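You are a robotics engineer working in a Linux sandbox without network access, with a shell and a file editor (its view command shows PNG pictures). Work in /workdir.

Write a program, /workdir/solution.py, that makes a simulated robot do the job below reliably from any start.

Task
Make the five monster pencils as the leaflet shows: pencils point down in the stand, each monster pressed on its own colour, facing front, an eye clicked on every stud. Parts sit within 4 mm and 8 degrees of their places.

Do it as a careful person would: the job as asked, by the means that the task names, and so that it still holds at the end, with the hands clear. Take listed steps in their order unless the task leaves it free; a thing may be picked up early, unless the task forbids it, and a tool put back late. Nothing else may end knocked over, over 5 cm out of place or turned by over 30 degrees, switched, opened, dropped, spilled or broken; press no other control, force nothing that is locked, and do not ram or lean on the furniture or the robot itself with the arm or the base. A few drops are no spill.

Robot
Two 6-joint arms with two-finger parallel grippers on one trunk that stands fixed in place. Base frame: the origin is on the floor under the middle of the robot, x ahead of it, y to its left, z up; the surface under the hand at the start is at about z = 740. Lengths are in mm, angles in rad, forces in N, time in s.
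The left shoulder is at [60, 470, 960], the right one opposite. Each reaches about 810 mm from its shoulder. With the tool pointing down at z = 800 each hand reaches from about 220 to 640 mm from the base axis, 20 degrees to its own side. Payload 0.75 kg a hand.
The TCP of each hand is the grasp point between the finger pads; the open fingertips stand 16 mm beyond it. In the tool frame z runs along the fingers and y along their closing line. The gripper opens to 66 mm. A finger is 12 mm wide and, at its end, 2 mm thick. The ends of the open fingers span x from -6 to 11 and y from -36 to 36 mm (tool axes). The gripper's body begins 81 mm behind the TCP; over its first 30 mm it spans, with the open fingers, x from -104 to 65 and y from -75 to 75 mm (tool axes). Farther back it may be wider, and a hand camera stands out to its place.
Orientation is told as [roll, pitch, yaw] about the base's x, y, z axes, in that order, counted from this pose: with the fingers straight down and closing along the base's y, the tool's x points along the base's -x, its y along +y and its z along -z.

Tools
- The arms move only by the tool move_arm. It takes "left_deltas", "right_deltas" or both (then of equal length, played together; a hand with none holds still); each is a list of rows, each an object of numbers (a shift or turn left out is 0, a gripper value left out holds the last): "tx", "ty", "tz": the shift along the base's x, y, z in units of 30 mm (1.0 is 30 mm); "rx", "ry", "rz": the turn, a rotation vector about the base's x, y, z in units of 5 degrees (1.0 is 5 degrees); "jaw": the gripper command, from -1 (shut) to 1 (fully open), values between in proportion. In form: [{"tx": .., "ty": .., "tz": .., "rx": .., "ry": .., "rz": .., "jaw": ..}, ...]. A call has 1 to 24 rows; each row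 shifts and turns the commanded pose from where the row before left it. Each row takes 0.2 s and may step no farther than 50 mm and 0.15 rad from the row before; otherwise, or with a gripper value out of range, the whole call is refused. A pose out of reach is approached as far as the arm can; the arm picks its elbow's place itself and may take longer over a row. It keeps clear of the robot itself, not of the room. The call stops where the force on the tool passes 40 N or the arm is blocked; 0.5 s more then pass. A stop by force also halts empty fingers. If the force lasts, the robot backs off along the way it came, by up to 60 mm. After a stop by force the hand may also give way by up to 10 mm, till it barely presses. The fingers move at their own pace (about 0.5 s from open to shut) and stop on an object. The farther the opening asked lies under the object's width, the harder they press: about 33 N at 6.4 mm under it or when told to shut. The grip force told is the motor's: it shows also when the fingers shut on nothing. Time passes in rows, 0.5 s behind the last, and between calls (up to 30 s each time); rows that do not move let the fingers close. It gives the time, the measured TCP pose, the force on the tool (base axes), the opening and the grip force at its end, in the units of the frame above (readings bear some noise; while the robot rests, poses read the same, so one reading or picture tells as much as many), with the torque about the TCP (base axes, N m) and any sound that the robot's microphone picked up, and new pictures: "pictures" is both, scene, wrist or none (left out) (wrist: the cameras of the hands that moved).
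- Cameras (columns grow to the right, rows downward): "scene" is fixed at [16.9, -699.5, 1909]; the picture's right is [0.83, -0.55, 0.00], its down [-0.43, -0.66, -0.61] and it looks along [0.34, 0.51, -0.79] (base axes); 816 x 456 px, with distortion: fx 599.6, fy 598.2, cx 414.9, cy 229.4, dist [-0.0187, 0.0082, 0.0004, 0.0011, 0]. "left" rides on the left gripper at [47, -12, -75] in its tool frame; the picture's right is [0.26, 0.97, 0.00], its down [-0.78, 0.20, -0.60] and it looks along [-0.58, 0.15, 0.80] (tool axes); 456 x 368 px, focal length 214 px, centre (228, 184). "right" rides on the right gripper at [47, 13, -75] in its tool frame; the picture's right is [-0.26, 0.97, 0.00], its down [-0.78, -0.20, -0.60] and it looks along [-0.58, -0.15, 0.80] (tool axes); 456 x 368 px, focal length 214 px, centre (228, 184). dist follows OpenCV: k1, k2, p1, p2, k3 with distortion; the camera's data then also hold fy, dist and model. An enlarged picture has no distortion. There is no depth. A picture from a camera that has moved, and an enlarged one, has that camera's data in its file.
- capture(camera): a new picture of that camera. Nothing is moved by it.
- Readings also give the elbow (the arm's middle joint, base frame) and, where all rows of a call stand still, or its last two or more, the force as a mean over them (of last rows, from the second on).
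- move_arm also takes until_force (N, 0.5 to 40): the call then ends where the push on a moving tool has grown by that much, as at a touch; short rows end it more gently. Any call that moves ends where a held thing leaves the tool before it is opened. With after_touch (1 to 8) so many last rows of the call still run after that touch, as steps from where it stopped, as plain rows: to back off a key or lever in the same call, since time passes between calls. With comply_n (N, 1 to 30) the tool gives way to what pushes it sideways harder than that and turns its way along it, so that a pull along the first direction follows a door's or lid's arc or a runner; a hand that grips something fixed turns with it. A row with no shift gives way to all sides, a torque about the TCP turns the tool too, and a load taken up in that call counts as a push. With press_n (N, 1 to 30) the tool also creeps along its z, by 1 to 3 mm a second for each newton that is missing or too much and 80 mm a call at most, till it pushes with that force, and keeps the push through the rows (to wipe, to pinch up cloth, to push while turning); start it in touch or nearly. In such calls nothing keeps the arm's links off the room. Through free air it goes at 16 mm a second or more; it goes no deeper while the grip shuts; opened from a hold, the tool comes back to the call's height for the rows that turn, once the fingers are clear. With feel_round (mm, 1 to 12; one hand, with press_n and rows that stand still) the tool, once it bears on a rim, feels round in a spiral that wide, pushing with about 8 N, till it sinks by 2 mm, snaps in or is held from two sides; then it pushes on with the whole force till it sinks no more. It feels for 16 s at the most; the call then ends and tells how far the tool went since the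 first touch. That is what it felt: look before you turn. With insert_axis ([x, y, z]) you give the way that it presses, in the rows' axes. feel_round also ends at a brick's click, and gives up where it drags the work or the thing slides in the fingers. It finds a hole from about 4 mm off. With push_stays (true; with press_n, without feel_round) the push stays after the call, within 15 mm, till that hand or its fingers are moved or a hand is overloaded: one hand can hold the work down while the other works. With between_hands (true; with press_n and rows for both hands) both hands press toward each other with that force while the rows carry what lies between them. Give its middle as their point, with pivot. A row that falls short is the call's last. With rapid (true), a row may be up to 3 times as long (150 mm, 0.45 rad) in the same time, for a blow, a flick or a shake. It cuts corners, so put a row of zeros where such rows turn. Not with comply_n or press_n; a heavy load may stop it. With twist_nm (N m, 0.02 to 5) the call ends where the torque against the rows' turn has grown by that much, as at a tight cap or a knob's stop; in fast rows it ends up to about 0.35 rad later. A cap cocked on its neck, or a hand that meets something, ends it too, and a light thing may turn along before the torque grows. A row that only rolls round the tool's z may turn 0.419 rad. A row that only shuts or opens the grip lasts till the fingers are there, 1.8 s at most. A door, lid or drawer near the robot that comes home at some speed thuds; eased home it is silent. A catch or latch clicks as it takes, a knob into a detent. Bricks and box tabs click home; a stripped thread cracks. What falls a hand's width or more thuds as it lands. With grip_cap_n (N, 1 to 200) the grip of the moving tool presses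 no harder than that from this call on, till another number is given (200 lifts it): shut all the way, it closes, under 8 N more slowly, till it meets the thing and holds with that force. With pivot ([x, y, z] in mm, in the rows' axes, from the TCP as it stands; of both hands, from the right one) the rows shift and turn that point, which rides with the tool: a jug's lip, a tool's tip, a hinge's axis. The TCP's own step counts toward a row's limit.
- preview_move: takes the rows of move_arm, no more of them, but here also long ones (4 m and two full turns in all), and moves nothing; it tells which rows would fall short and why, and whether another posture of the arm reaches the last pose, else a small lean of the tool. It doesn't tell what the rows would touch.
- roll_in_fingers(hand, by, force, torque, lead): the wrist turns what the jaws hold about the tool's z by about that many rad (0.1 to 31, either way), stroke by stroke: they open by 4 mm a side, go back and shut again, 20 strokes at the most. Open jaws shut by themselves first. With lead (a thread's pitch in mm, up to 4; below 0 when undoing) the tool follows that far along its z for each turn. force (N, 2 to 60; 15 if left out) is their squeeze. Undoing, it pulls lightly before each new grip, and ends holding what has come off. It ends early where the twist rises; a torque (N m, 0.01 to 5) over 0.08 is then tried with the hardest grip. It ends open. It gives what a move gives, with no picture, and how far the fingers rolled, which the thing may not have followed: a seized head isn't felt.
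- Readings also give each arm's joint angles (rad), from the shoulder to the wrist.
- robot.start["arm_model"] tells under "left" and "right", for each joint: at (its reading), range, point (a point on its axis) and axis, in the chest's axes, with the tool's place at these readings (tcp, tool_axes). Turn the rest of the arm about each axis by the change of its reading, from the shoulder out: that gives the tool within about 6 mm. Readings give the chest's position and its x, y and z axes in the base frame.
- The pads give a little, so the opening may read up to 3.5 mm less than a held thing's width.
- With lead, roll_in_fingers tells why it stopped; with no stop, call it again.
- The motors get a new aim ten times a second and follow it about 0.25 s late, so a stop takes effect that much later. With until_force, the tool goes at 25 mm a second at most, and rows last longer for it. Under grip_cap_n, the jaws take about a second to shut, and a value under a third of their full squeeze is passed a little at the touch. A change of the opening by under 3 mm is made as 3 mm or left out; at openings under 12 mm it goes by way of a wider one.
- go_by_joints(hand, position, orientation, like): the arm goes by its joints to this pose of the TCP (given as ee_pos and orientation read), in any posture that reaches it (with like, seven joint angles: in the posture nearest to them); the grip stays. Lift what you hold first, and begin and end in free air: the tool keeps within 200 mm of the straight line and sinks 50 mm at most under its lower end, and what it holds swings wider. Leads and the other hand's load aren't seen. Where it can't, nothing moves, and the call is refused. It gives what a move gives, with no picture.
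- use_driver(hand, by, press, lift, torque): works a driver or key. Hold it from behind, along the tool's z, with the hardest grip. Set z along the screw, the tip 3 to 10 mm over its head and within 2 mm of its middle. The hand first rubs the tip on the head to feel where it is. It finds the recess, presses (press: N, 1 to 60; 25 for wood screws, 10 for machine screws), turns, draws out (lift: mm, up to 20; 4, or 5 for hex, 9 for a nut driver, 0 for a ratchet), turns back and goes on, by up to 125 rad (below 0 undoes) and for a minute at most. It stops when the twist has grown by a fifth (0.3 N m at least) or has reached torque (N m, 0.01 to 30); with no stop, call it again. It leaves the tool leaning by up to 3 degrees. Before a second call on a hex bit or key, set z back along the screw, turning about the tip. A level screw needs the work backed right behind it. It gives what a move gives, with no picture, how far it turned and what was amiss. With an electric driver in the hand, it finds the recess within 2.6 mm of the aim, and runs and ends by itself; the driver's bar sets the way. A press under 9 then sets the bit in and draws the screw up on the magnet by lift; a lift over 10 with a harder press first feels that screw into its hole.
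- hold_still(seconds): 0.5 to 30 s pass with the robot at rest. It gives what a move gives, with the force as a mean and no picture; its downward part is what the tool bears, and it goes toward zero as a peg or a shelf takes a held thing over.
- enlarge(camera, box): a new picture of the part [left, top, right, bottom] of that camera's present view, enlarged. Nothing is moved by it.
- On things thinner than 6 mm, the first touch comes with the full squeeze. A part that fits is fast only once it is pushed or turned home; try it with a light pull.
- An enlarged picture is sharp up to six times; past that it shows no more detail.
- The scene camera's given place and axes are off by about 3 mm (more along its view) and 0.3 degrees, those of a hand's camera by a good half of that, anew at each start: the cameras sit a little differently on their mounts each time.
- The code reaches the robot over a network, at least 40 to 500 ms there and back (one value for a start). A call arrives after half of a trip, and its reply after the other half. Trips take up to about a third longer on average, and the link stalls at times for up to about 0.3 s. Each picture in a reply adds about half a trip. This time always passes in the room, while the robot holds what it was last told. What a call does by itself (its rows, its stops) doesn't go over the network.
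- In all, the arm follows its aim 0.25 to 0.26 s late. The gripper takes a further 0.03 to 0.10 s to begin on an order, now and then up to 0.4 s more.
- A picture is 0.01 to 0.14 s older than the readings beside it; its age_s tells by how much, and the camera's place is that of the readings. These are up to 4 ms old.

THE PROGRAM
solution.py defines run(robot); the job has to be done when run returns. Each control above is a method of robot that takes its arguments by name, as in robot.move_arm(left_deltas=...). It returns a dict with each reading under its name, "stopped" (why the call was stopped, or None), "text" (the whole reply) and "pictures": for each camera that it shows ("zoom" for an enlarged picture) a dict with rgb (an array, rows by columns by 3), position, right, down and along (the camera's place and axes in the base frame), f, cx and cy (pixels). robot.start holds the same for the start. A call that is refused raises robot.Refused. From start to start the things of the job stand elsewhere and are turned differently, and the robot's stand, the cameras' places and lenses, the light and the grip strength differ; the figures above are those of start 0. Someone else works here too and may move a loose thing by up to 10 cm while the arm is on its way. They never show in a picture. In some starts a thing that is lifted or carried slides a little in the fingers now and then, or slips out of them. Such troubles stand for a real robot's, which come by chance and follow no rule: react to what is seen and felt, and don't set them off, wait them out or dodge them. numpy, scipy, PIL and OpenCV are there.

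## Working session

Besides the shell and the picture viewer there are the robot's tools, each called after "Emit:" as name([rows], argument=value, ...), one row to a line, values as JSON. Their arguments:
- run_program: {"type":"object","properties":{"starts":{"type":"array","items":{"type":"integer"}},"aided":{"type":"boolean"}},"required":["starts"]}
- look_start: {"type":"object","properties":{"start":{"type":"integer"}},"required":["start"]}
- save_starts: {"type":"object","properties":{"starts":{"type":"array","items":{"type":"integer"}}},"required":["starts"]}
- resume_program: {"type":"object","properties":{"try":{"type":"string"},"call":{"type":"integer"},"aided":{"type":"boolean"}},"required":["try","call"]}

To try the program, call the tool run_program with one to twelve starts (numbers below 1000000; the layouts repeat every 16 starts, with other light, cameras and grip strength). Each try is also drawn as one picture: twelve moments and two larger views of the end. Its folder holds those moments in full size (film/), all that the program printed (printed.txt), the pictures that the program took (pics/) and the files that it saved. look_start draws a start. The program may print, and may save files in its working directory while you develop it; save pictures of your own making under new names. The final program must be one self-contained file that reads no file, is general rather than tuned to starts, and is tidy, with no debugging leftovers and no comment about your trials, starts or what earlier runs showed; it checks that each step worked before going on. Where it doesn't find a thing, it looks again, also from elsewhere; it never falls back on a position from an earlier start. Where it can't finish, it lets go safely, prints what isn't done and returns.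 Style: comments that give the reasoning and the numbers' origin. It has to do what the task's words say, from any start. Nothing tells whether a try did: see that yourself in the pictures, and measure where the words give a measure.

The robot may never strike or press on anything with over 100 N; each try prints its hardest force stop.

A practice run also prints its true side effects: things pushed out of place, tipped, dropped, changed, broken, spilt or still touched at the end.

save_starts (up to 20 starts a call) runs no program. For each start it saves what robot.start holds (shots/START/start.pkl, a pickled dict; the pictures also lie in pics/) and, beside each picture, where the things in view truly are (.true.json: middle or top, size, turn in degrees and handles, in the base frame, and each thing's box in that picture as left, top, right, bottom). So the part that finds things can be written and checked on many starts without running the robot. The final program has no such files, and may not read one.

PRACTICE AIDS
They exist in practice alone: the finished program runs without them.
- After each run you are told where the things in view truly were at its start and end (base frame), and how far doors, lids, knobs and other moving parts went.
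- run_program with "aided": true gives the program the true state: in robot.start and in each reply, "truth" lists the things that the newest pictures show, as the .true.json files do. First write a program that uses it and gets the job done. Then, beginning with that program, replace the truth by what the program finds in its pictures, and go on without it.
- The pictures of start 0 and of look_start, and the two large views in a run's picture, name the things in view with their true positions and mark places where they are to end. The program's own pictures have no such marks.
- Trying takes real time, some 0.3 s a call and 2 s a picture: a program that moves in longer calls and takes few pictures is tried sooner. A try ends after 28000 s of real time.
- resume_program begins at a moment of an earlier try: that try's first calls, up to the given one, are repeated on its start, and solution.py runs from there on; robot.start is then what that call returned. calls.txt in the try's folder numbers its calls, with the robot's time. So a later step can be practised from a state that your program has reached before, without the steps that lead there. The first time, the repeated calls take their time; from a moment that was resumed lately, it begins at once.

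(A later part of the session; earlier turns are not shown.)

```bash
cd /workdir; sed -n '/def between/,/def send/p' src/b_arm.py | head -40; cat src/j_look.py
```

```text
    def between(self, q0, q1, step):
        """Joint angles from q0 (left out) to q1, so close that no part of the hand moves over `step`."""
        lever = np.array([650, 650, 480, 220, 220, 130])
        n = int(max(norm((q1 - q0) * lever) / step, np.abs(q1 - q0).sum() / 0.145)) + 1   # a row turns 0.15 at most
        return q0 + (q1 - q0) * np.arange(1, n + 1)[:, None] / n

    def route(self, goal, solids):
        """Corners of a clear way in joint space: straight, or by random poses above the two ends."""
        ends = np.array([self.q, goal])
        at_ends = self.clearance(ends, solids)
        tcp = self.chain(ends)[2]

        def clear(q0, q1, strict):
            # 22 mm covers the arm's lag and sag; next to an end the room there has to do
            way = self.between(q0, q1, 14)
            from_ends = norm(self.chain(way)[2][:, None] - tcp, axis=2)
            wanted = np.minimum((at_ends - 3 + 0.25 * strict * from_ends).min(1), 12 + 10 * strict)
            return (self.clearance(way, solids) > wanted).all()

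        if clear(*ends, 1):
            return [goal]
        rng = np.random.default_rng(self.rig.calls)
        trees = [[[ends[0]]], [[ends[1]]]]
        for attempt in range(900):
            k, strict, wild = attempt % 2, ramp(attempt, 700, 60), rng.random()
            branch = trees[k][rng.integers(len(trees[k]))] if attempt % 6 > 1 and attempt > 30 else trees[k][0]
            _, _, p, R = self.chain(branch[-1])
            via = self.joints(p + rng.uniform([-120, -60, 0], [30, 60, 140]) * [wild, wild, 1],
                              rotation(rng.normal(0, 0.15 * wild, 3)) @ R)
            if np.isnan(via[0]) or attempt % 5 == 4:
                via = branch[-1] + rng.uniform(0.1, 0.7, 6) * (PARKED - branch[-1])
            if not clear(branch[-1], via, strict):
                continue
            trees[k].append(branch + [via])
            for far in trees[1 - k][:1] + trees[1 - k][1:][-3:]:
                if clear(via, far[-1], strict):
                    corners = trees[k][-1] + far[::-1]
                    if attempt > 60: log('  route attempts', attempt)  #dev
                    return (corners[::-1] if k else corners)[1:]
        raise Trouble('no clear way for the %s arm' % self.name)
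# ---------------------------------------------------------------- looking closely

def toward(azimuth, weight=1.):
    """A wish that the line of sight heads this way; 40 degrees off costs `weight`."""
    return lambda sight: weight * (wrap(heading(sight) - azimuth) / 0.7) ** 2


def athwart(line):
    """A wish that it heads across this line: 50 degrees or more from it, and 32 at least."""
    def wish(sight):
        apart = np.abs(np.sin(heading(sight) - heading(line)))
        return np.where(apart > 0.53, 2 * ramp(apart, 0.77, 0.53) ** 2, np.inf)
    return wish


def face(rig, target, rises, wish, parts, heights=()):
    """Bring a free hand's camera to face the target, which lies in these parts. Gives the arm.

    The picture also shows the points at `heights` over the target.
    """
    choices = []
    for arm in rig.arms:
        other = rig.other(arm)
        if not arm.held:
            busy = other.solids(None if other.held else PARKED)
            hidden_by, keep_off = rig.world.solids(parts) + busy, rig.world.solids() + busy
            choices.append((arm, *vantage(arm, target + np.outer((0, *heights), UP), rises, wish, hidden_by, keep_off)))
    arm, q, cost = min(choices, key=lambda choice: choice[2])
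    log('  face', arm.name, target, cost)  #dev
    if q is None:
        raise Trouble('no hand can get a look at %s' % target.round())
    other = rig.other(arm)
    if not other.held:
        other.park()
    arm.travel(q, hold=2, jaw=OPEN)
    return arm


def inspect_pencil(view, pencil, across):
    """Bring a pencil's line up to date, in the plane that it spans with `across`."""
    across = unit(across - pencil.axes[:, 2] * (across @ pencil.axes[:, 2]))
    sheet = Mosaic([view], pencil.place, (115, 45), 1, (pencil.axes[:, 2], across))
    middle, way, score = find_line(sheet, pencil.colour, np.arange(-24, 25, 2.))
    along = (middle - pencil.place) @ way
    log('   pencil line', pencil.axes.T @ (middle - pencil.place), np.degrees(way @ across), score)  #dev
    if score < 0.12:
        raise Missing('the %s is not where it was' % pencil)
    pencil.move(middle - along * way, rotation(np.cross(pencil.axes[:, 2], way)) @ pencil.axes)


def from_above(sight):
    return 3 + 3 * sight[:, 2]


def inspect_monster(rig, monster):
    """Find a standing monster's pose from two sides: its place by its studs, its turn by its mouth.

    On its pencil it leans by some degrees, which the shaft shows; the mouth would seem turned by that.
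    """
    top, colour = monster.place + FLANGE * UP, monster.colour
    own = [monster, *monster.eyes.values(), rig.world.pencils[colour]]
    monster.move(monster.place, turn(2, heading(monster.axes[:, 0])))
    above = face(rig, top, (-70, -62, -54), from_above, own).zoom(top, 50)
    first, angle = sight_crown(above, monster, top, 20, np.radians(np.arange(-90, 90, 4)))
    top = first.at_height(top[2])
    if not monster.placed or abs(angle) < 0.6:
        monster.move(top - FLANGE * UP, turn(2, angle) @ monster.axes)
    observer = face(rig, monster.place, (-36, -28, -20), toward(heading(monster.axes[:, 0])), own, (26, -38))
    front = observer.zoom(monster.place - 5 * UP, 56)
    second, _ = sight_crown(front, monster, top, 9)
    top, miss = meeting([first, second])
    top, axes = second.nearest(top), np.eye(3)      # the two hands may disagree by some mm
    if monster.placed:
        shaft = sight_shaft(front, colour, top - 68 * UP, 10)
        if shaft.score < 0.2:
            raise Trouble('the %s is not on its pencil' % monster)
        axes = rotation(np.cross(UP, unit(top - shaft.point)))
    place = top - FLANGE * axes[:, 2]
    angle, plain = face_turn(front, colour, place, axes, np.radians(np.arange(-180, 180, 2)))
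    log('   monster', place, np.degrees(angle), 'pair', np.degrees(heading(monster.axes[:, 0])), 'scores', first.score, second.score, plain, 'miss', miss, 'lean', np.degrees(axes[:2, 2]), true(rig, 'monster', place))  #dev
    if min(first.score, second.score) < 0.22 or miss > 4 or plain < 0.12 or abs(place[2] - monster.place[2]) > 9:
        raise Trouble('the %s is not as it should be' % monster)
    monster.move(place, turn(2, angle))
    monster.known = True
    return above


def inspect_eye(rig, eye):
    """Find an upright eye's pose by its ball and its pupil, from above."""
    above = face(rig, eye.place, (-75, -67, -59), from_above, [eye]).zoom(eye.place, 36)
    pupil = sight_pupil(above, eye.place + eye.axes @ PUPIL, 12)
    ball = sight_ball(above, pupil.at_height(eye.place[2] + PUPIL[2]) - PUPIL[2] * UP, 13)
    place = ball.at_height(eye.place[2])
    back = place - pupil.at_height(eye.place[2] + PUPIL[2])
    log('   eye', place, np.degrees(heading(back)), 'scores', ball.score, pupil.score, norm(back[:2]), true(rig, 'eye', place))  #dev
    if ball.score < 0.18 or pupil.score < 0.25:
        rig.world.blanks.append(eye.place)
        raise Missing('the eye is not where it was')
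    eye.move(place, turn(2, heading(back)))
    eye.known, eye.doubt = True, 0.


def sight_twice(arm, p, R, guess, sight, reach):
    """Find a point with an arm's own camera: from beside a pose, then from about there, where it stays.

    The arms' errors, up to 7 mm between them, hardly change over so short a way. So what is
    measured like this at taking and again at placing fits together within a millimetre.
    """
    def look(sideways, expected):
        shifts = np.transpose(combinations(np.arange(-54, 37, 6), sideways, (0, -8, -16, -28, -44, -62)))
        q, seen = arm.joints(p + shifts @ R.T, R), (expected - p) @ R - shifts
        steep = -unit(seen - arm.mount[0]) @ R[2]
        cost = (arm.strain(q) + np.abs(shifts) @ [1 / 40, -1 / 30, 1 / 25] + 3 * ramp(steep, 0.5, 0.2) ** 2
                + 24 * ramp(arm.outlook(seen), 24, -16) ** 2 + 9 * ramp(arm.clearance(q, arm.obstacles()), 14, 2) ** 2)
        best = np.argmin(cost + arm.rig.whim(len(q)))
        log('   look', shifts[best], arm.outlook(seen)[best], steep[best], arm.clearance(q[best], arm.obstacles()), cost[best])  #dev
        arm.travel(q[best], hold=2)
        return sight(arm.zoom(expected, reach + 24), expected, reach), shifts[best, 1]

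    first, side = look((60, -60, 50, -50, 40, -40), guess)
    if first.score < 0.3:
        first = max(first, look(np.sign(side) * [-60, -50, -40], guess)[0], key=lambda sighting: sighting.score)
    second, _ = look((0,), first.point if first.score > 0.22 else guess)
    point, miss = meeting([first, second])
    log('   twice', point, 'd', point - guess, 'miss', miss, 'scores', first.score, second.score)  #dev
    if miss > 1 or abs(point[2] - guess[2]) > 8 or min(first.score, second.score) < 0.22:
        raise Trouble('the thing at %s is not as expected' % guess.round())
    return point


def sight_hole(arm, pencil):
    """Measure a held pencil and its hole with the other hand's camera. Gives the hole.

    A picture tells exactly how far left or right of the hole the pencil is, wherever its camera
    truly stands. So a second one, from another side if that can be had, settles the rest.
    """
    rig, hole = arm.rig, arm.rig.world.hole(pencil.colour)
    across, sight = pencil.axes[:, 0], None     # the pads keep the pencil in the plane between them
    for _ in range(2):
        try:
            observer = face(rig, hole + 55 * UP, (-35, -25), athwart(across), [pencil], (-55, 40, 80))
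        except Trouble:
            if sight is None:
                raise
            break
        view = rig.kept(observer.view(observer.picture()))  #dev
        #final view = observer.view(observer.picture())
        inspect_pencil(view, pencil, across)
        arm.hold(pencil)
        top = Mosaic([view], hole, 22, 0.5)
        seen, score = top.best(top.blur(1 - top.ring(top.grey, 0, 5.4) / (top.ring(top.grey, 7.2, 10) + 1), 0.7) * (norm(top.at, axis=2) < 12))
        log('   hole', seen - hole, score)  #dev
        if score < 0.2:
            raise Missing('the hole for the %s is not where it was' % pencil)
        normal = np.cross(UP, seen - view.place)
        hole = seen if sight is None else hole + across * ((seen - hole) @ normal) / (across @ normal)
        across = sight = unit(np.cross(normal, UP))
        if arm.clearance(arm.q, observer.solids())[0] < 0: log('   OVERLAP')  #dev
    log('   pencil in grip', arm.grip.at, np.degrees(arm.grip.axes[1, 2]), hole - rig.world.hole(pencil.colour))  #dev
    return hole


class Imprint(Patch):
    """The fine grain of a part between the fingers, in the tool's axes: it shows whether the part slides."""

    def __init__(self, arm, at, kind):
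        half = 14 if kind == 'eye' else 24
        super().__init__(View(arm.enlarged(at, half + 6), *arm.mount, arm.balance), at, half, half / 80)
        shade = np.log(self.grey + 20)
        grain = self.blur(shade, 0.8 * self.step) - self.blur(shade, 2.5 * self.step)
        self.grain = grain / (np.sqrt(self.blur(grain ** 2, 6 * self.step)) + 0.005)       # alike in sun and shade
        with open('imprints.pkl', 'ab') as f: pickle.dump((arm.rig.calls, kind, self.rgb.astype(np.uint8)), f)  #dev

    def since(self, earlier):
        """How far the part has moved across the line of sight; how alike it looks there, and where it was."""
        match = cv2.matchTemplate(self.grain, earlier.grain[40:-40, 40:-40], cv2.TM_CCOEFF_NORMED)
        _, alike, _, corner = cv2.minMaxLoc(match)
        log('   imprint', (np.array(corner) - 40) * self.step, alike, match[36:45, 36:45].max())  #dev
        return (np.array(corner) - 40) * self.step @ self.directions, alike, match[36:45, 36:45].max()
```

```bash
cd /workdir; cat src/k_job.py src/l_run.py src/s_dev.py
```

```text
# ---------------------------------------------------------------- taking and putting down

WIDTHS = {'pencil': (3, 10), 'monster': (24, 52), 'eye': (13, 23)}      # the opening on each, least and most


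def check_hold(arm):
    least, most = WIDTHS[arm.held.kind]
    if not least < arm.gap < most:
        raise Missing('the %s is not in the %s hand' % (arm.lose(), arm.name))


def has_slid(arm):
    """Whether the held part sits otherwise than when it was gripped.

    Should this keep happening, the light is the likelier cause; then the touch has to tell.
    """
    check_hold(arm)
    _, alike, unmoved = Imprint(arm, arm.imprint.centre, arm.held.kind).since(arm.imprint)
    return unmoved < 0.45 * alike and arm.rig.failures < 4


def grasp(arm, part, grip):
    """Come at a part from above, measure it with this hand's camera and grip it."""
    p, R = grip.pose(part.place, part.axes)
    out, part.known = way_out(R), False
    arm.rig.other(arm).park()
    if arm.gap < OPEN - 4:
        arm.fingers(OPEN)
    if part.kind == 'pencil':
        arm.travel(arm.joints(p + LIFT * UP, R), hold=2)
        inspect_pencil(arm.rig.kept(arm.view(arm.picture())), part, part.axes[:, 1])  #dev
        #final inspect_pencil(arm.view(arm.picture()), part, part.axes[:, 1])
    elif part.kind == 'monster':
        top = sight_twice(arm, p + LIFT * out, R, part.place + FLANGE * UP,
                          lambda view, guess, reach: sight_crown(view, part, guess, reach)[0], 12)
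        part.move(top - FLANGE * UP, part.axes)
    else:
        part.move(sight_twice(arm, p + 36 * out, R, part.place, sight_ball, 12), part.axes)
    p, R = grip.pose(part.place, part.axes)
    arm.slide(p + 28 * out, R, jaw=grips_for(part.kind)[2], hold=1)
    arm.settle(grip.at, part.place + 25 * out, R, (1.5, 1.5, 5, 0.04, 0.04, 0.04), 2)
    arm.slide(p + 6 * out, R, step=6, hold=1)
    arm.settle(grip.at, part.place, R, (0.6, 0.6, 1, 0.025, 0.025, 0.025), 6)
    before = part.kind == 'eye' and Imprint(arm, arm.local(part.place), part.kind)
    was = arm.local(part.place)  #dev
    arm.fingers(0)
    arm.imprint = part.kind != 'pencil' and Imprint(arm, grip.at if not before else before.centre, part.kind)
    if before:      # the pads push it over the mat a little
        shift, alike, _ = arm.imprint.since(before)
        moved = Sighting(arm.where(arm.mount[0]), arm.where(before.centre + shift), alike)
        part.move(moved.at_height(part.place[2]), part.axes)
    log('   gripped', part, arm.gap, was - grip.at, arm.local(part.place) - grip.at, gap_to_truth(arm.rig, part))  #dev
    arm.hold(part)
    arm.origin, arm.rig.heard = (part.place, part.axes), ''
    if not before:
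        arm.grip.at[1] = 0      # the pads have centred it
    check_hold(arm)
    if before and (norm(shift) > 3.5 or alike < 0.2):
        let_go(arm)
        raise Trouble('the eye turned as the fingers closed')


def take(arm, part, grip):
    grasp(arm, part, grip)
    start, R = part.place, arm.pose()[1]
    if part.kind == 'monster':      # it jams on its peg unless it is drawn off upright
        arm.draw(arm.grip.at, UP, 26)
    arm.slide(start + LIFT * UP - R @ arm.grip.at, R, step=8, hold=1)
    check_hold(arm)
    log('   lifted', part.place - start, gap_to_truth(arm.rig, part))  #dev


def let_go(arm, friction=None):
    """Ease off, open, and draw the hand up; by the readings while the fingers are beside the part."""
    at, part = arm.grip.at, arm.held
    if friction is not None:
        arm.relax(at, friction)
    log('   relaxed', part.place, np.degrees(heading(part.axes[:, 0])), arm.force, arm.gap, gap_to_truth(arm.rig, part))  #dev
    arm.lose()
    arm.fingers(min(arm.gap + (7.5 if part.kind == 'eye' else 18), OPEN))
    log('   opened', arm.where(at) - part.place, arm.gap, gap_to_truth(arm.rig, part))  #dev
    if part.kind == 'pencil' and part.placed:
        arm.retreat(-45 * arm.pose()[1][:, 2])
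        return
    out = way_out(arm.pose()[1])
    arm.draw(at, out, 12)
    arm.retreat((28 if part.kind == 'eye' else 55) * out)


def touch_down(arm, point, target, R, free, depth, most, aside):
    """Lower a point of the tool through a target, to `depth` under it or till it bears with `most` N.

    Down to `free` over the target nothing can touch, so the lag there is friction alone; it goes
    lower only once it is within `aside` of the line, and slowly. Gives that friction.
    """
    drift = arm.drift(point)        # allowed for beforehand, so that the wrist can rest on the way down
    start = rotation(-drift * (free + 22)) @ R
    arm.slide(target + (free + 22) * UP - start @ point, start, step=8, hold=1)
    lags, waited = [], 0
    for _ in range(40):
        off, before = arm.where(point) - target, arm.lag(point)
        wait = free < off[2] < free + 3 and norm(off[:2]) > aside and waited < 4
        waited += wait
        sink = 0.1 if wait else 2.5 if -10 < off[2] < free + 9 else 5
        arm.nudge(point, target, rotation(-drift * max(off[2] - sink, 0)) @ R, (aside, aside, 1, 0.025, 0.025, 0.03), sink)
        height, lag = arm.where(point)[2] - target[2], arm.lag(point)
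        if free < height < off[2] - 1 or not lags and height < off[2] - 1:
            lags += [before, lag]
        log('    down', arm.where(point) - target, np.degrees(turn_between(R, arm.pose()[1])), 'lag', arm.lag(point), arm.force)  #dev
        usual = max(lags if lags and height < free + 6 else lags + [17])    # 17 is the most of any posture
        if arm.rig.clicked() or height < -depth or lag > usual + most:
            break
    return max(lags, default=0.)


def press(arm, point, target, R, friction, aside, depth):
    """Press on through a target till a snap is heard: with 26 N at most, and no deeper than `depth`."""
    for _ in range(24):
        if (arm.rig.clicked() or arm.lag(point) > friction + 26 or arm.force[2] > 32
                or arm.where(point)[2] < target[2] - depth):
            break
        arm.nudge(point, target, R, (aside, aside, 1, 0.015, 0.015, 0.015), 4)
        log('    press', arm.where(point) - target, np.degrees(turn_between(R, arm.pose()[1])), 'lag', arm.lag(point), arm.force)  #dev
    log('   CLICK' if arm.rig.clicked() else '   NO CLICK', arm.where(point) - target)  #dev


def withdraw(arm, point, friction, target, over):
    """Take a part that has not gone in back to `over` the target. It may yet click as the push eases."""
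    log('   BLOCKED')  #dev
    arm.relax(point, friction)
    arm.draw(point, UP, target[2] + over - arm.where(point)[2])
    check_hold(arm)


def put_down(arm, place, axes):
    """Set the held part down on the mat and let go of it."""
    part, (p, R) = arm.held, arm.grip.pose(place, axes)
    arm.rig.other(arm).park()
    arm.travel(arm.joints(p + LIFT * UP, R), hold=1)
    check_hold(arm)
    let_go(arm, touch_down(arm, arm.grip.at, place, R, 6, 8, 3, 1.5))
    part.move(place, axes)


def fetch(rig, part, placing):
    """Get a part into a hand that can place it, by way of the mat if need be. Gives the arm."""
    for _ in range(3):
        if part.kind != 'pencil' and not part.known:
            (inspect_eye if part.kind == 'eye' else inspect_monster)(rig, part)
        arm, grip, stop = choose(rig, part, placing)
        take(arm, part, grip)
        if stop is None:
            return arm
        put_down(arm, *stop)
    raise Trouble('no hand can bring the %s to its place' % part)


def fetch_turned(rig, part, place, turned, extra, solids, rise):
    """Fetch a part that may go to its place with any of the `turned` axes, each at an extra cost.

    Gives the arm, and the axes that suit the grip it got.
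    """
    placing = np.min([efforts(rig, part.kind, place, axes, solids, rise) + e for axes, e in zip(turned, extra)], 0)
    arm = fetch(rig, part, placing)
    costs = [effort(arm, arm.grip.only(None), place, axes, solids, grips_for(part.kind)[2], rise)[0] for axes in turned]
    return arm, turned[np.argmin(costs + extra)]


# ---------------------------------------------------------------- the leaflet's steps

def stand_pencil(rig, pencil):
    world, turns = rig.world, np.radians(np.arange(-40, 21, 10))
    rise = PENCIL_LENGTH / 2 - HOLE_DEPTH       # of a standing pencil's middle over its hole
    home = world.hole(pencil.colour) + rise * UP
    arm, axes = fetch_turned(rig, pencil, home, turn(2, turns), np.abs(turns), world.solids([pencil]), 78)
    arm.travel(arm.joints(*arm.grip.pose(home + 78 * UP, axes)), hold=1)
    for _ in range(2):
        check_hold(arm)
        hole = sight_hole(arm, pencil)
        rig.other(arm).park()
        point, R = arm.grip.at - PENCIL_LENGTH / 2 * arm.grip.axes[:, 2], axes @ arm.grip.axes.T
        friction = touch_down(arm, point, hole, R, 3, HOLE_DEPTH - 9, 7, 1)
        log('   depth', arm.where(point) - hole)  #dev
        if arm.where(point)[2] < hole[2] - 25:      # from there it slides home by itself
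            break
        withdraw(arm, point, friction, hole, 24)
    else:
        raise Trouble('the %s does not go into its hole' % pencil)
    check_hold(arm)
    pencil.placed = True
    let_go(arm, friction)
    pencil.move(home, np.eye(3))


def leaning(hole, point):
    """The lean of a pencil whose line passes a point. It rocks about a spot 25 down its hole, by up to 5 degrees."""
    swing = np.cross(UP, unit(point - hole + 25 * UP))
    return rotation(swing * 0.087 / max(norm(swing), 0.087))


def check_pencil(rig, pencil):
    """Its end has to show over its hole."""
    top = rig.world.hole(pencil.colour) + (PENCIL_LENGTH - HOLE_DEPTH) * UP
    seen = sight_top(face(rig, top, (-60, -50, -40), from_above, [pencil]).zoom(top, 36), pencil.colour, top, 20)
    log('   top', seen.point - top, seen.score, true(rig, 'pencil', pencil.place))  #dev
    if seen.score < 0.22:
        raise Missing('the %s is not seen in its hole' % pencil)
    top = seen.at_height(top[2])
    axes = leaning(rig.world.hole(pencil.colour), top)
    pencil.move(top - PENCIL_LENGTH / 2 * axes[:, 2], axes)
    pencil.checked = True


def press_monster(rig, monster):
    """Press a monster on. Where no arm reaches so, it goes on a little turned and is set right afterward."""
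    world, pencil, turns = rig.world, rig.world.pencils[monster.colour], np.radians(np.arange(-20, 21, 10))
    upright = world.hole(pencil.colour) + (PENCIL_LENGTH - HOLE_DEPTH) * UP
    top = pencil.place + PENCIL_LENGTH / 2 * pencil.axes[:, 2]
    arm, axes = fetch_turned(rig, monster, upright, world.front() @ turn(2, turns), turns ** 2 + 0.8 * (turns != 0),
                             world.solids([monster, pencil]), 66)
    p, R = arm.grip.pose(top + (34 - SOCKET) * UP, axes)
    socket = arm.grip.at + SOCKET * arm.grip.axes[:, 2]
    log('   yaw', np.degrees(heading(axes[:, 0])))  #dev
    try:
        for _ in range(2):
            top = sight_twice(arm, p, R, top, lambda view, guess, reach: sight_top(view, pencil.colour, guess, reach), 18)
            log('   hover', top - upright, gap_to_truth(rig, monster), true(rig, 'pencil', pencil.place))  #dev
            if has_slid(arm):
                raise Trouble('the %s has slid in the fingers' % monster)
            friction = touch_down(arm, socket, top, R, 3, 6, 5, 0.5)
            if arm.where(socket)[2] < top[2] - 5 and not has_slid(arm):
                # A leaning pencil would be wedged in its hole, so the push brings it half way upright.
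                press(arm, socket, np.r_[(top + upright)[:2] / 2, top[2]], R, friction, 1.2, 38)
            if not rig.clicked():
                withdraw(arm, socket, friction, top, 12)
            if rig.clicked():
                break
        else:
            raise Trouble('the %s does not click onto its pencil' % monster)
    finally:
        monster.placed = pencil.checked = rig.clicked()
    let_go(arm, friction)


def turn_front(rig, monster):
    """See that a monster sits on its pencil with all its eyes so far, and turn it till it faces front."""
    world, (grips, liking, _) = rig.world, grips_for('monster')
    for attempt in range(4):
        above = inspect_monster(rig, monster)
        for stud, eye in list(monster.eyes.items()):
            ball = sight_ball(above, eye.place, 7)
            pupil = sight_pupil(above, ball.point + monster.axes @ PUPIL, 6); b = ball.at_height(eye.place[2]) - pupil.at_height(eye.place[2] + PUPIL[2]); log('   has eye', ball.score, pupil.score, np.degrees(heading(b)), norm(b[:2]), true(rig, 'eye', eye.place))  #dev
            if ball.score < 0.2:
                world.eyes.remove(monster.eyes.pop(stud))
                raise Trouble('the %s has lost an eye' % monster)
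        askew = abs(wrap(heading(monster.axes[:, 0]) - heading(world.front()[:, 0])))
        if askew < np.radians(3.5 + attempt):       # the leaflet allows 8, and the look is good to 2
            monster.checked = True
            return
        solids = world.solids([monster, world.pencils[monster.colour]])
        # the shut fingers, too, have to pass the eyes
        shut = [effort(arm, grips, monster.place, monster.axes, solids, 34, 0) for arm in rig.arms]
        costs = 2 * liking + shut + sum(efforts(rig, 'monster', monster.place, a, solids) for a in (monster.axes, world.front()))
        arm, grip = cheapest(rig, monster, costs)
        grasp(arm, monster, grip)
        place, R = monster.place, world.front() @ arm.grip.axes.T
        arm.slide(place - R @ arm.grip.at, R, step=6, hold=1)
        log('    turn', monster.place - place, np.degrees(turn_between(world.front(), monster.axes)), arm.force)  #dev
        arm.settle(arm.grip.at, place, R, (1.5, 1.5, 2, 0.03, 0.03, 0.012), 4)
        let_go(arm)
    raise Trouble('the %s does not stay facing front' % monster)


def seating(rig, monster, stud, beside):
    """The cost of each arm and grip for an eye on a stud, with eyes on the studs `beside` it."""
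    solids = rig.world.solids([monster]) + [solid(monster.stud(k) + EYE_HEIGHT * UP, radius=EYE_RADIUS) for k in beside]
    return efforts(rig, 'eye', monster.stud(stud) + EYE_HEIGHT * UP, monster.axes, solids, 32)


def press_eye(rig, monster):
    """Click an eye on a bare stud, with its pupil to the front.

    Two eyes are only 4 apart, too little for a finger: the stud that is easier to get at beside
    an eye is left for last. The eye that suits it best is taken.
    """
    world, bare = rig.world, monster.bare_studs()
    loose = {eye: taking(rig, eye) for eye in world.eyes if not eye.placed}
    if not loose:
        raise Missing('no loose eye is to be seen')
    if len(bare) == 2:
        fetching = np.minimum(np.min(list(loose.values()), 0), 4 + grips_for('eye')[1])
        bare.sort(key=lambda first: np.min(fetching + seating(rig, monster, 1 - first, [first])))
    stud, placing = bare[0], seating(rig, monster, bare[0], [])
    while True:
        eye = min(loose, key=lambda eye: min(np.min(loose[eye] + placing), 4 + loose[eye].min()) + 8 * eye.doubt)
        if eye.known:
            break
        inspect_eye(rig, eye)
        loose[eye] = taking(rig, eye)
    arm = fetch(rig, eye, placing)

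    def sight(view, guess, reach):
        from_crown = monster.stud(stud) - monster.place - FLANGE * UP
        crown, angle = sight_crown(view, monster, guess - from_crown, reach)
        return sight_stud(view, monster.colour, crown.point + turn(2, angle) @ from_crown, 4)

    foot = arm.grip.at - EYE_HEIGHT * arm.grip.axes[:, 2]
    try:
        for _ in range(2):
            p, R = arm.grip.pose(monster.stud(stud) + (EYE_HEIGHT + 32) * UP, monster.axes)
            flange = sight_twice(arm, p, R, monster.stud(stud), sight, 16)
            monster.move(monster.place + flange - monster.stud(stud), monster.axes)
            log('   hover', stud, gap_to_truth(rig, eye), gap_to_truth(rig, monster))  #dev
            if has_slid(arm):
                raise Trouble('the eye has slid in the fingers')
            R = leaning(world.hole(monster.colour), monster.place) @ R      # it clicks only if square to its stud
            friction = touch_down(arm, foot, flange, R, 7, 0, 5, 0.4)
            # The pin is 5 high: an eye that bears as high as that has missed it.
            if not rig.clicked() and arm.where(foot)[2] < flange[2] + 3.5 and not has_slid(arm):
                log('   at', gap_to_truth(rig, eye), gap_to_truth(rig, monster))  #dev
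                press(arm, foot, flange, R, friction, 0.7, 6)
            if not rig.clicked():
                withdraw(arm, foot, friction, flange, 14)
            if rig.clicked():
                break
        else:
            raise Trouble('the eye does not click onto the %s' % monster)
    finally:
        eye.placed = monster.checked = rig.clicked()
        if eye.placed:
            monster.eyes[stud], monster.finished = eye, False
    let_go(arm, friction)
    ball = sight_ball(arm.zoom(eye.place, 40), eye.place, 12)
    log('   left', ball.point - eye.place, ball.score, gap_to_truth(rig, eye), true(rig, 'monster', monster.place), true(rig, 'eye', eye.place))  #dev
    monster.move(monster.place + (ball.point - monster.stud(stud)) * [1, 1, 0], monster.axes)
    monster.checked = ball.score > 0.2 and 'pop' not in rig.heard


def check_finished(rig, monster):
    """Pressing the eyes on may have turned it."""
    turn_front(rig, monster)
    monster.finished = True


# ---------------------------------------------------------------- the whole job

def undone(world):
    """What is left to do, in the leaflet's order: the step, its part and words for it."""
    pencils, monsters = world.pencils.values(), world.monsters.values()
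    return ([(check_pencil, p, 'may not stand in its hole') if p.placed else (stand_pencil, p, 'is not in the stand')
             for p in pencils if not p.checked]
            + [(turn_front, m, 'may not face front') if m.placed else (press_monster, m, 'is not on its pencil')
               for m in monsters if not m.checked]
            + [(press_eye, m, 'lacks an eye') for m in monsters for _ in m.bare_studs()]
            + [(check_finished, m, 'has not had its last check') for m in monsters if not m.finished])


def back_off(arm):
    """From wherever a step ended, get the hand up into free air, leaving what is already placed."""
    if arm.held and arm.held.placed:
        let_go(arm)
    elif arm.clearance(arm.q, arm.obstacles())[0] < 12:
        if not arm.held:
            arm.fingers(min(arm.gap + 6, OPEN))
        arm.draw(np.zeros(3), UP if arm.held else way_out(arm.pose()[1]), 45)


def empty(arm):
    """Put a pencil back where it lay, and anything else on the mat, well away from the stand."""
    world, part = arm.rig.world, arm.held
    if part:
        def cost(stop):
            place, axes = stop
            return (effort(arm, arm.grip.only(None), place + 3 * UP, axes, world.solids([part]), arm.gap + 12)[0]
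                    + (place - world.holes[2]) @ world.front()[:, 0] / 50)

        put_down(arm, *(arm.origin if part.kind == 'pencil' else min(stops(world, part), key=cost)))


def recover(rig, missing):
    """After trouble: get clear and empty the hands. If a thing is missing or the trouble recurs, look all over."""
    for action, arm in itertools.product((back_off, empty), rig.arms):
        action(arm)
    if rig.world.surveyed and (missing or rig.failures % 2 == 0):
        survey_again(rig)


def finish(rig):
    """Leave the hands empty and drawn back, as far as that can be done."""
    for arm in rig.arms:
        for action in back_off, empty, Arm.park:
            try:
                action(arm)
            except Trouble as trouble:
                print('While finishing:', trouble)


def work(rig):
    troubles = []
    while rig.failures < 9 and len(troubles) < 40 and undone(rig.world):
        try:
            if rig.failures:
                recover(rig, isinstance(troubles[-1], Missing))
            if not rig.world.surveyed:
                first_survey(rig)
            step, part, _ = undone(rig.world)[0]
            rig.tag = '%s %s' % (step.__name__[6:], part.colour); checkpoint(rig, '%d' % rig.calls); log('==', step.__name__, part, 'time', rig.time)  #dev
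            step(rig, part)
            rig.failures = 0
        except Trouble as trouble:
            print('Trouble:', trouble)
            log('TROUBLE', trouble, rig.calls)  #dev
            rig.failures += 1
            troubles.append(trouble)
            if rig.failures > 4 or len(troubles) > 9: break  #dev
        except Exception:  #dev
            import traceback; log(traceback.format_exc()); print('CRASH'); return  #dev
    finish(rig)
    for _, part, words in undone(rig.world):
        log('Not done: the %s %s.' % (part, words))  #dev
        #final print('Not done: the %s %s.' % (part, words))


def run(robot):
    work(restore(robot, BLOB) if robot.start['time'] > 1 else Rig(robot, World()))  #dev
    #final work(Rig(robot, World()))


def checkpoint(rig, name):  #dev
    robot, rig.robot = rig.robot, None  #dev
    import io  #dev
    class P(pickle.Pickler):  #dev
        def persistent_id(s, o): return o.__name__ if isinstance(o, type) and o in (Rig, Arm, World, Part, Grip) else None  #dev
    def flat(o):  #dev
        return dict(o.__dict__)  #dev
    parts = rig.world.parts(); W = flat(rig.world)  #dev
    for k in ('pencils', 'monsters', 'eyes'): W.pop(k)  #dev
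    A = [{**flat(a), 'rig': None, 'held': parts.index(a.held) if a.held else None, 'grip': a.grip and tuple(a.grip), 'imprint': None} for a in rig.arms]  #dev
    pickle.dump((rig.calls, W, [{**flat(p), 'eyes': {k: parts.index(e) for k, e in p.eyes.items()}} for p in parts], A, getattr(rig, 'memo', {})), open('ck_%s.pkl' % name, 'wb')); rig.robot = robot  #dev
    log('CHECKPOINT', name, rig.calls)  #dev
def restore(robot, blob):  #dev
    import base64  #dev
    calls, W, P, A, memo = pickle.loads(base64.b64decode(blob)); w = World(); w.__dict__.update(W); parts = []  #dev
    for d in P:  #dev
        p = Part.__new__(Part); p.__dict__.update(d); parts.append(p)  #dev
        if p.kind == 'eye': w.eyes.append(p)  #dev
        else: getattr(w, p.kind + 's')[p.colour] = p  #dev
    for p in parts: p.eyes = {k: parts[i] for k, i in getattr(p, 'eyes', {}).items()}; p.doubt = getattr(p, 'doubt', 0.); p.known = getattr(p, 'known', False); p.finished = getattr(p, 'finished', False); p.checked = getattr(p, 'checked', p.placed)  #dev
    w.surveyed = True  #dev
    rig = Rig.__new__(Rig); rig.robot, rig.world, rig.calls, rig.truth, rig.nviews, rig.tag, rig.memo, rig.heard = robot, w, calls, robot.start.get('truth'), 0, '', memo, ''  #dev
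    rig.time = rig.failures = 0  #dev
    rig.arms = tuple(Arm.__new__(Arm) for a in A)  #dev
    for a, d in zip(rig.arms, A): a.__dict__.update(d); a.rig = rig; a.held = None if d['held'] is None else parts[d['held']]; a.grip = d['grip'] and Grip(*d['grip'])  #dev
    return rig  #dev
def true(rig, kind, p):  #dev
    T = [t for t in rig.truth or [] if t['name'].endswith(kind)]  #dev
    if not T: return None  #dev
    t = min(T, key=lambda t: norm(np.array(t['centre']) - p)); return t['centre'], t['yaw'] + 90, t['tilt']  #dev
def gap_to_truth(rig, part):  #dev
    t = true(rig, part.kind, part.place)  #dev
    return t and norm(part.place - t[0]) < 30 and ('T', part.place - t[0], round(np.degrees(heading(part.axes[:, 0])) - t[1]), t[2])  #dev
```

```bash
cd /workdir; cat src/i_survey.py src/f_close.py src/e_find.py
```

```text
# ---------------------------------------------------------------- the survey

# Poses of the right hand (x, y, z, azimuth, tilt, roll); the left's are their mirror image, 100
# farther left, as the mat is. The first set looks down on the whole table. The second looks out
# from widely different postures, which the calibration needs.
OVERHEAD = [(x, y, 980, azimuth, -18, 0) for x, y, azimuth in (
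    (350, -400, 10), (350, -270, 10), (410, -205, -20), (350, -10, -20), (350, -75, 10), (290, -140, 40), (410, -205, 40))]
OUTWARD = [(370, -170, 930, 20, -10, 0), (330, -300, 1050, 35, 30, 0), (500, -300, 940, 55, 45, 0),
           (500, -80, 1000, 5, 45, 0), (420, 30, 920, -10, 55, 0), (370, -170, 910, 10, 65, 0),
           (450, -150, 1000, 20, 45, 70), (470, -170, 990, 20, 45, -70), (520, 70, 960, 35, 50, 0)]
TABLE = np.array([470., 65., 0.]), (250, 535)       # middle and half sizes of what the arms reach


def sweep(rig, poses):
    """Pictures with both hands, as (arm, reading, picture); from higher where things are in the way.

    Each further attempt looks from other places.
    """
    shift, shots = 35 * np.array([np.sin(3 * rig.failures), np.sin(4 * rig.failures), 0]), []
    for arm in rig.arms:
        rig.other(arm).park()
        for x, y, z, azimuth, tilt, roll in poses:
            places = shift + [x, y * arm.side + 50 * (1 - arm.side), z] + np.outer([0, 30, 60, 90], UP)
            q = arm.joints(places, tool(azimuth * arm.side, tilt, roll * arm.side))
            q = q[arm.clearance(q, arm.obstacles()) > 25]
            if len(q):
                arm.travel(q[0], hold=1, jaw=OPEN)
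                picture = arm.picture()
                shots.append((arm, arm.reading, picture))
    return shots


def views_of(shots):
    return [arm.view(picture, reading) for arm, reading, picture in shots]


def white_balance(arm, views):
    """The gains that make the mat grey. Under the hand it is the bluer half; wood is the other."""
    mat = Mosaic(views, np.array([440., 100 - 200 * arm.side, MAT]), (120, 200), 8)
    pixels = mat.rgb[mat.seen & (mat.value < 250)] + 1
    blue = pixels[:, 2] / pixels[:, 0]
    return 1 / np.median((pixels / pixels.mean(1, keepdims=True))[blue > np.median(blue)], 0)


def over_table(world, views, height, step):
    return Mosaic(views, TABLE[0] + (world.level + height) * UP, TABLE[1], step)


def locate_stand(world, views):
    """Find the stand; what stands in it goes along."""
    holes, score = find_holes(over_table(world, views, STAND_HEIGHT, 2))
    log('  stand', holes[2], score)  #dev
    if score < 0.4:
        raise Trouble('the stand is not to be seen')
    for part in *world.pencils.values(), *world.monsters.values():
        if part.placed:
            part.move(part.place + holes[list(COLOURS).index(part.colour)] - world.hole(part.colour), part.axes)
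    world.holes = holes


def locate_loose(world, views):
    """Find the parts on the table: in their rack, on their pegs or on the mat.

    One that was placed but not yet seen in its place may have fallen, so it is looked for too.
    """
    sheets = [over_table(world, views, height, 2) for height in (PENCIL_HEIGHT, 4)]
    for pencil in (p for p in world.pencils.values() if not p.checked):
        place, way, score = max((find_pencil(sheet, pencil.colour) for sheet in sheets), key=lambda f: f[2])
        log('  found', pencil, place, way * 10, score)  #dev
        if score > 0.12:
            pencil.move(place, lying(way))
            pencil.placed = False
        elif not pencil.placed:
            raise Trouble('the %s is not to be seen' % pencil)
    sheet = over_table(world, views, PEG_HEIGHT + 5, 3)
    for monster in (m for m in world.monsters.values() if not m.checked):
        place, score = find_monster(sheet, monster.colour)
        log('  found', monster, place, score)  #dev
        if score > 0.4:
            peg = world.pegs.setdefault(monster.colour, place - 5 * UP)
            monster.move(np.r_[place[:2], peg[2] if norm(place - peg) < 15 else world.level - SOCKET], monster.axes)
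            monster.placed = monster.known = False
        elif not monster.placed:
            raise Trouble('the %s is not to be seen' % monster)
    world.eyes = [eye for eye in world.eyes if eye.placed]
    sheet = over_table(world, views, EYE_HEIGHT + PUPIL[2], 1)
    allowed = 1. * (distance(sheet.grid, world.solids()[1:]) > 6)
    for blank in world.blanks:
        allowed[norm(sheet.grid - blank, axis=2) < 20] *= 0.6
    pupils = find_pupils(sheet, allowed, sum(len(studs_of(colour)) for colour in COLOURS) - len(world.eyes))
    for place, score in (pupil for pupil in pupils if pupil[1] > 0.12):
        world.eyes.append(Part('eye', 'white', place - PUPIL))
        world.eyes[-1].doubt = ramp(score / pupils[0][1], 0.75, 0.4)
    log('  eyes', [(p[:2].round().tolist(), round(float(s), 2)) for p, s in pupils], find_pupils(sheet, allowed, len(pupils) + 1)[-1])  #dev


def first_survey(rig):
    """Calibrate, then find the stand, the fixtures and all parts."""
    world = rig.world = World()
    overhead = sweep(rig, OVERHEAD)
    shots = overhead + sweep(rig, OUTWARD)
    marks = calibrate(rig, shots)
    for arm in rig.arms:
        arm.balance = arm.balance * white_balance(arm, views_of(shot for shot in overhead if shot[0] is arm))
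    views = views_of(shots)
    pickle.dump([v.__dict__ for v in views], open('over.pkl', 'wb'))  #dev
    # The calibration leaves all heights off by a few mm alike: by as much as makes the pencils sharpest.
    rack, rises = over_table(world, views, PENCIL_HEIGHT, 2), np.arange(-8, 8.1, 0.5)
    middle = np.median([find_pencil(rack, colour)[0] for colour in COLOURS], 0)
    world.level += rises[np.argmax([Mosaic(views, middle + (rise + 0.7) * UP, 90, 1).agreement() for rise in rises])]
    locate_stand(world, views)
    world.fixtures.append(find_leaflet(marks))
    locate_loose(world, views)
    for pencil in world.pencils.values():       # the rack's two rails
        world.fixtures += [solid(pencil.place + pencil.axes @ [11, 0, along], (8, 22, 7), 0, pencil.axes)
                           for along in (-42, 48)]
    world.fixtures += [solid(peg - 20 * UP, (0, 0, 20), 4) for peg in world.pegs.values()]
    world.surveyed = True
    log('level', world.level)  #dev


def survey_again(rig):
    views = views_of(sweep(rig, OVERHEAD))
    pickle.dump([v.__dict__ for v in views], open('over%d.pkl' % rig.calls, 'wb'))  #dev
    locate_stand(rig.world, views)
    locate_loose(rig.world, views)


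# ---------------------------------------------------------------- finding things in close-ups

# A monster's own axes: x from its face to its back, z up, the origin 27 over its socket's mouth.
# An eye's are alike, with the origin in the middle of the ball.
SOCKET, FLANGE, STUD_APART = -27., 22., 11.5
EYE_RADIUS = 9.5
TWO_EYED = 'purple', 'orange', 'red'
DARK_MOUTHED = 'green', 'orange'


def studs_of(colour):
    """Middles of the flanges' tops, in the monster's axes."""
    return np.array([[0, y, FLANGE] for y in ((STUD_APART, -STUD_APART) if colour in TWO_EYED else (0,))])


def pale(patch):
    """White plastic or yarn: hardly coloured, and not much darker than the brightest round it."""
    bright = np.percentile(patch.grey, 97)
    return ramp(patch.blur(patch.saturation, 0.2), 0.42, 0.22) * ramp(patch.grey, 0.2 * bright, 0.4 * bright)


def ball_score(patch):
    """An eye's ball: white, ribbed where mat and wall are smooth, and with a round edge."""
    shade = np.log(patch.grey + 20)
    filled = cv2.morphologyEx(shade, cv2.MORPH_CLOSE, np.ones((5, 5)))      # without the ribs' grooves
    undyed = ramp(patch.blur(patch.saturation, 0.3), 0.4, 0.2)
    ribs = patch.blur(filled - patch.blur(shade, 0.1), 0.3) * undyed
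    ribs = np.clip(ribs / (np.percentile(ribs, 100 - 8 * min(1, 2000 / patch.step ** 2 / ribs.size)) + 1e-3), 0, 1)
    white = ramp(filled - np.percentile(filled, 97), -0.7, -0.2) * undyed
    from_middle = norm(patch.offsets(13), axis=2)
    disc = (from_middle < EYE_RADIUS + 0.3).astype(np.uint8)
    ribbed = patch.contrast(ribs, disc, 2.2) + patch.mean(ribs, disc) - patch.ring(ribs, 11, 14)
    return (patch.rim(filled, from_middle < EYE_RADIUS, 0.3, 0.03) + ribbed / 2) * patch.mean(white, disc) ** 2


def stud_score(patch, colour):
    """The middle of a stud's flange, 12 across under a pin 5 high, by its white against the yarn."""
    yarn, stud = patch.tint(colour), patch.outline(11, cylinder(6, -2.3, 0), cylinder(2.2, 0, 5))
    return patch.contrast(pale(patch) * (1 - yarn) - yarn, stud, 2) / 2


def sight_ball(view, guess, reach):
    patch = Patch(view, guess, reach + 14)
    return patch.peak(ball_score(patch), reach)


def sight_stud(view, colour, guess, reach):
    patch = Patch(view, guess, reach + 14)
    return patch.peak(stud_score(patch, colour), reach)


def sight_crown(view, monster, guess, reach, turns=np.radians(np.arange(-12, 13, 4))):
    """The middle between a monster's studs, by these or by the eyes on them; and which turn fits."""
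    patch, studs = Patch(view, guess, reach + 30), studs_of(monster.colour) * [1, 1, 0]
    scores = [ball_score(patch) if k in monster.eyes else stud_score(patch, monster.colour) for k in range(len(studs))]
    studs[list(monster.eyes), 2] = EYE_HEIGHT
    found = [(patch.peak(np.mean([patch.seen_from(score, turn(2, angle) @ monster.axes @ stud)
                                  for score, stud in zip(scores, studs)], 0), reach), angle)
             for angle in (turns if len(studs) > 1 else [0.])]
    return max(found, key=lambda f: f[0].score)


def sight_pupil(view, guess, reach):
    """A pupil: a black bead, 6 across, with no black round it."""
    patch = Patch(view, guess, reach + 6)
    bright = np.percentile(patch.grey, 90)
    disc = (norm(patch.offsets(5), axis=2) < 3).astype(np.uint8)
    return patch.peak(patch.contrast(ramp(patch.grey, 0.42 * bright, 0.25 * bright) * patch.open, disc, 1.5), reach)


def sight_top(view, colour, guess, reach):
    """A standing pencil's blunt end: the lead, 2 across, in bare wood, with the painted shaft under it."""
    patch = Patch(view, guess, reach + 12)
    squash = abs(patch.sight[2])
    end, paint = patch.outline(12, cylinder(3.8, 0, 0)), patch.hued(colour) * ramp(patch.saturation, 0.1, 0.3)
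    shaft = patch.mean(paint, patch.outline(12, cylinder(2.8, -14, 0)) > end)       # sunlight may bleach it
    wood = np.interp(patch.ring(patch.saturation, 1.5, 2.8, squash), [0.04, 0.12, 0.55, 0.68], [0, 1, 1, 0])
    return patch.peak(patch.dark_spot(1, 2.2, squash) * wood * (0.6 + 0.4 * shaft) * 1.5, reach)


def sight_shaft(view, colour, guess, reach):
    """The middle of a standing pencil, 7.5 thick, at the height of the guess."""
    patch = Patch(view, guess, reach + 10)
    across, along = np.abs(np.moveaxis(patch.offsets(8), -1, 0))
    paint = patch.tint(colour)
    score = patch.mean(paint, (across < 3.7) & (along < 6)) - patch.mean(paint, (across > 3.7) & (across < 6) & (along < 6))
    return patch.peak(score * (np.abs(patch.at[..., 1]) < 0.1), reach)


def face_turn(view, colour, place, axes, turns):
    """Of these turns about its own z, the one that puts a monster's mouth where it shows; its plainness."""
    patch = Patch(view, place, 34)
    depth, bulge = (16.5, 0.004) if colour in TWO_EYED else (18.5, 0.02)
    y, z = np.meshgrid(np.arange(-13.5, 14, 0.5), np.arange(-6.5, 7, 0.5))
    if colour in DARK_MOUTHED:      # a smile of black thread, 15 wide, with less colour than the yarn round it
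        chroma = patch.value * patch.saturation
        thread = ramp(patch.blur(chroma, 0.3) / (patch.blur(chroma, 2.5) + 3), 0.85, 0.35)
        mouth, rest = (np.abs(y) < 7.5) & (np.abs(z + 2 - 0.075 * y * y) < 0.7), 1
    else:                           # a white zigzag
        yarn = np.median(patch.value[(patch.tint(colour) > 0.5) | (norm(patch.at, axis=2) < 3)])
        thread = patch.blur(ramp(patch.saturation, 0.42, 0.22) * ramp(patch.value, 0.6 * yarn, 0.9 * yarn), 0.5)
        mouth, rest = (np.abs(y) < 8.5) & (np.abs(z) < 3), 2
    body, found = patch.blur(patch.hued(colour), 1), [(0., 0.)]
    for angle, height in itertools.product(turns, np.arange(-15, -5, 0.5)):
        turned = axes @ turn(2, angle)
        if turned[:, 0] @ patch.sight > 0.55:
            sight = place + np.stack([bulge * y * y - depth, y, z + height], -1) @ turned.T - view.place
            on_patch = view.place + sight * ((place - view.place) @ patch.sight / (sight @ patch.sight))[..., None]
            at = ((on_patch - place) @ patch.directions.T / patch.step + len(thread) // 2).astype(np.float32)
            seen, around = (cv2.remap(image, at, None, cv2.INTER_LINEAR) for image in (thread, body))
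            found.append(((seen[mouth].mean() - rest * seen[~mouth].mean()) * around[~mouth].mean(), angle))
    scores, angles = np.array(found).T
    off = wrap(angles - angles[scores.argmax()])
    weight = np.maximum(scores - 0.8 * scores.max(), 0) * (np.abs(off) < 0.3) + 1e-12
    return angles[scores.argmax()] + weight @ off / weight.sum(), scores.max()


# ---------------------------------------------------------------- finding things from above

# Sizes, measured in the pictures. Heights are over the mat, which lies 9 over the table's 740.
MAT = 749.
PENCIL_LENGTH, PENCIL_HEIGHT = 175., 18.
STAND_HEIGHT, STAND_HALF, HOLE_PITCH, HOLE_DEPTH = 56., np.array([35., 170.]), 66., 50.
WOOD = np.array([0.3, 0., -0.3])        # bare wood's red, green and blue, less its grey, as shares
PEG_HEIGHT = 43.                        # of the middle of a monster on its peg
EYE_HEIGHT, PUPIL = 9.7, np.array([-9.2, 0., 5.1])      # the ball's middle; the pupil from there


def find_holes(top):
    """The stand's five holes, left to right, and its plainness, in a mosaic of its top.

    That is an oblong of wood, lighter than the mat and the table, with the holes along its middle.
    """
    shade = np.log(top.rgb[..., 0] + 20)
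    wood = ramp(top.rgb[..., 0] / (top.rgb[..., 2] + 1), 1.05, 1.15) * top.seen
    found = []
    for angle in np.radians(np.arange(-45, 45.1, 0.5)):
        oblong = ramp((np.abs(top.offsets(184) @ turn(2, angle)[:2, :2]) - STAND_HALF).max(2), 1, -1)
        middle, score = top.best(top.rim(shade, oblong, 2, 0.01) * top.mean(wood, oblong))
        found.append((middle + np.outer(np.arange(2, -3, -1) * HOLE_PITCH, turn(2, angle)[:, 1]), score))
    return max(found, key=lambda f: f[1])


def find_monster(mosaic, colour):
    """Middle and plainness of a round blob of the colour; cloths and the leaflet are too wide."""
    tint = mosaic.tint(colour) * mosaic.seen
    return mosaic.best(mosaic.ring(tint, 0, 20) - mosaic.ring(tint, 34, 46))


def find_line(sheet, colour, angles):
    """Rough middle, direction and plainness of a pencil in a sheet's plane, at one of these degrees."""
    paint = sheet.hued(colour) * np.maximum(sheet.saturation - COLOURS[colour][2] / 2, 0) * sheet.seen
    at, found = sheet.offsets(80), []
    for angle in np.radians(angles):    # a strip 7 wide, not more: the rack's rails have 14
        along, across = np.abs(np.moveaxis(at @ turn(2, angle)[:2, :2], -1, 0))
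        sides = (across > 5.5) & (across < 8.5)
        strip = sheet.mean(paint, (along < 76) & (across < 3)) - 1.3 * sheet.mean(paint, (along < 76) & sides)
        found.append((*sheet.best(strip), angle))
    middle, score, angle = max(found, key=lambda f: f[1])
    way, side = turn(2, angle)[:2, :2].T @ sheet.directions
    if score < 0.02:
        return middle, way, 0.
    paint = paint * np.maximum(paint - sheet.ring(paint, 7, 12), 0)
    for _ in range(3):      # the line through the painted points near it
        along, across = (sheet.grid - middle) @ way, (sheet.grid - middle) @ side
        near = (np.abs(along) < 80) & (np.abs(across) < 7)
        slope, shift = np.polyfit(along[near], across[near], 1, w=np.sqrt(paint[near] + 1e-9))
        middle, way, side = middle + shift * side, unit(way + slope * side), unit(side - slope * way)
    return middle, way, score


def find_pencil(sheet, colour):
    """Middle, direction from point to end, and plainness of a lying pencil."""
    middle, way, score = find_line(sheet, colour, np.arange(0, 180, 2.))
    if not score:
        return middle, way, score
    # Of its ends, one is blunt and one a cone of bare wood, 18 long: try that either way round.
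    along, across = (sheet.grid - middle) @ way, np.abs((sheet.grid - middle) @ np.cross(UP, way))
    near = (across < 5) & (np.abs(np.abs(along) - 86) < 24) & sheet.seen
    slices, which = np.unique(2 * np.round(along[near] / 2), return_inverse=True)
    chroma = sheet.rgb[near] / (sheet.grey[near, None] + 10)
    chroma = np.stack([np.bincount(which, c - chroma.mean(1)) for c in chroma.T], 1) / np.bincount(which)[:, None]
    fits = []
    for shift, sign in itertools.product(np.arange(-20, 20.1, 0.5), (1, -1)):
        from_point = sign * (slices - shift) + PENCIL_LENGTH / 2
        rest = chroma - np.outer(np.interp(from_point, [3, 17, 21], [0, 0.5, 0]), WOOD)
        model = np.c_[np.ones(len(slices)), np.interp(from_point, [17, 21, 172, 177], [0, 1, 1, 0])]
        fits.append((((model @ np.linalg.lstsq(model, rest, rcond=None)[0] - rest) ** 2).sum(), shift, sign))
    _, shift, sign = min(fits)
    log('   pencil', colour, round(score, 2), min(f[0] for f in fits if f[2] != sign) / min(fits)[0])  #dev
    return middle + shift * way, sign * way, score


def find_pupils(mosaic, allowed, count):
    """So many black dots on a light, unpainted ground, with their plainness, the plainest first."""
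    ground = (ramp(mosaic.ring(mosaic.saturation, 6, 16), 0.25, 0.15) * (mosaic.ring(mosaic.seen, 0, 8) > 0.99)
              * ramp(mosaic.all_round(7) / np.median(mosaic.grey), 0.5, 0.7))
    score = mosaic.dark_spot(2.2, 7) * ground * allowed
    found = []
    for _ in range(count):
        found.append(mosaic.best(score))
        score[norm(mosaic.grid - found[-1][0], axis=2) < 16] = 0
    return found


def find_leaflet(marks):
    """The leaflet as a solid: the plane that holds most marks over the table, with a wide rim."""
    marks = marks[(marks[:, 2] > MAT + 40) & (norm(marks[:, :2], axis=1) < 1000)]
    trios = marks[np.random.default_rng(0).integers(len(marks), size=(300, 3))]
    normals = unit(np.cross(trios[:, 1] - trios[:, 0], trios[:, 2] - trios[:, 0]) + 1e-9)
    on_plane = np.abs(marks @ normals.T - (normals * trios[:, 0]).sum(1)) < 4
    marks = marks[on_plane[:, on_plane.sum(0).argmax()]]
    normal = np.linalg.svd(marks - marks.mean(0), full_matrices=False)[2][2]
    across = unit(np.cross(UP, normal))
    axes = np.stack([normal, across, np.cross(normal, across)], 1)
    low, high = np.percentile(marks @ axes, [1, 99], axis=0)
    return solid(axes @ (low + high) / 2 - 40 * axes[:, 2], (high - low) / 2 + [0, 50, 70], 0, axes)
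```

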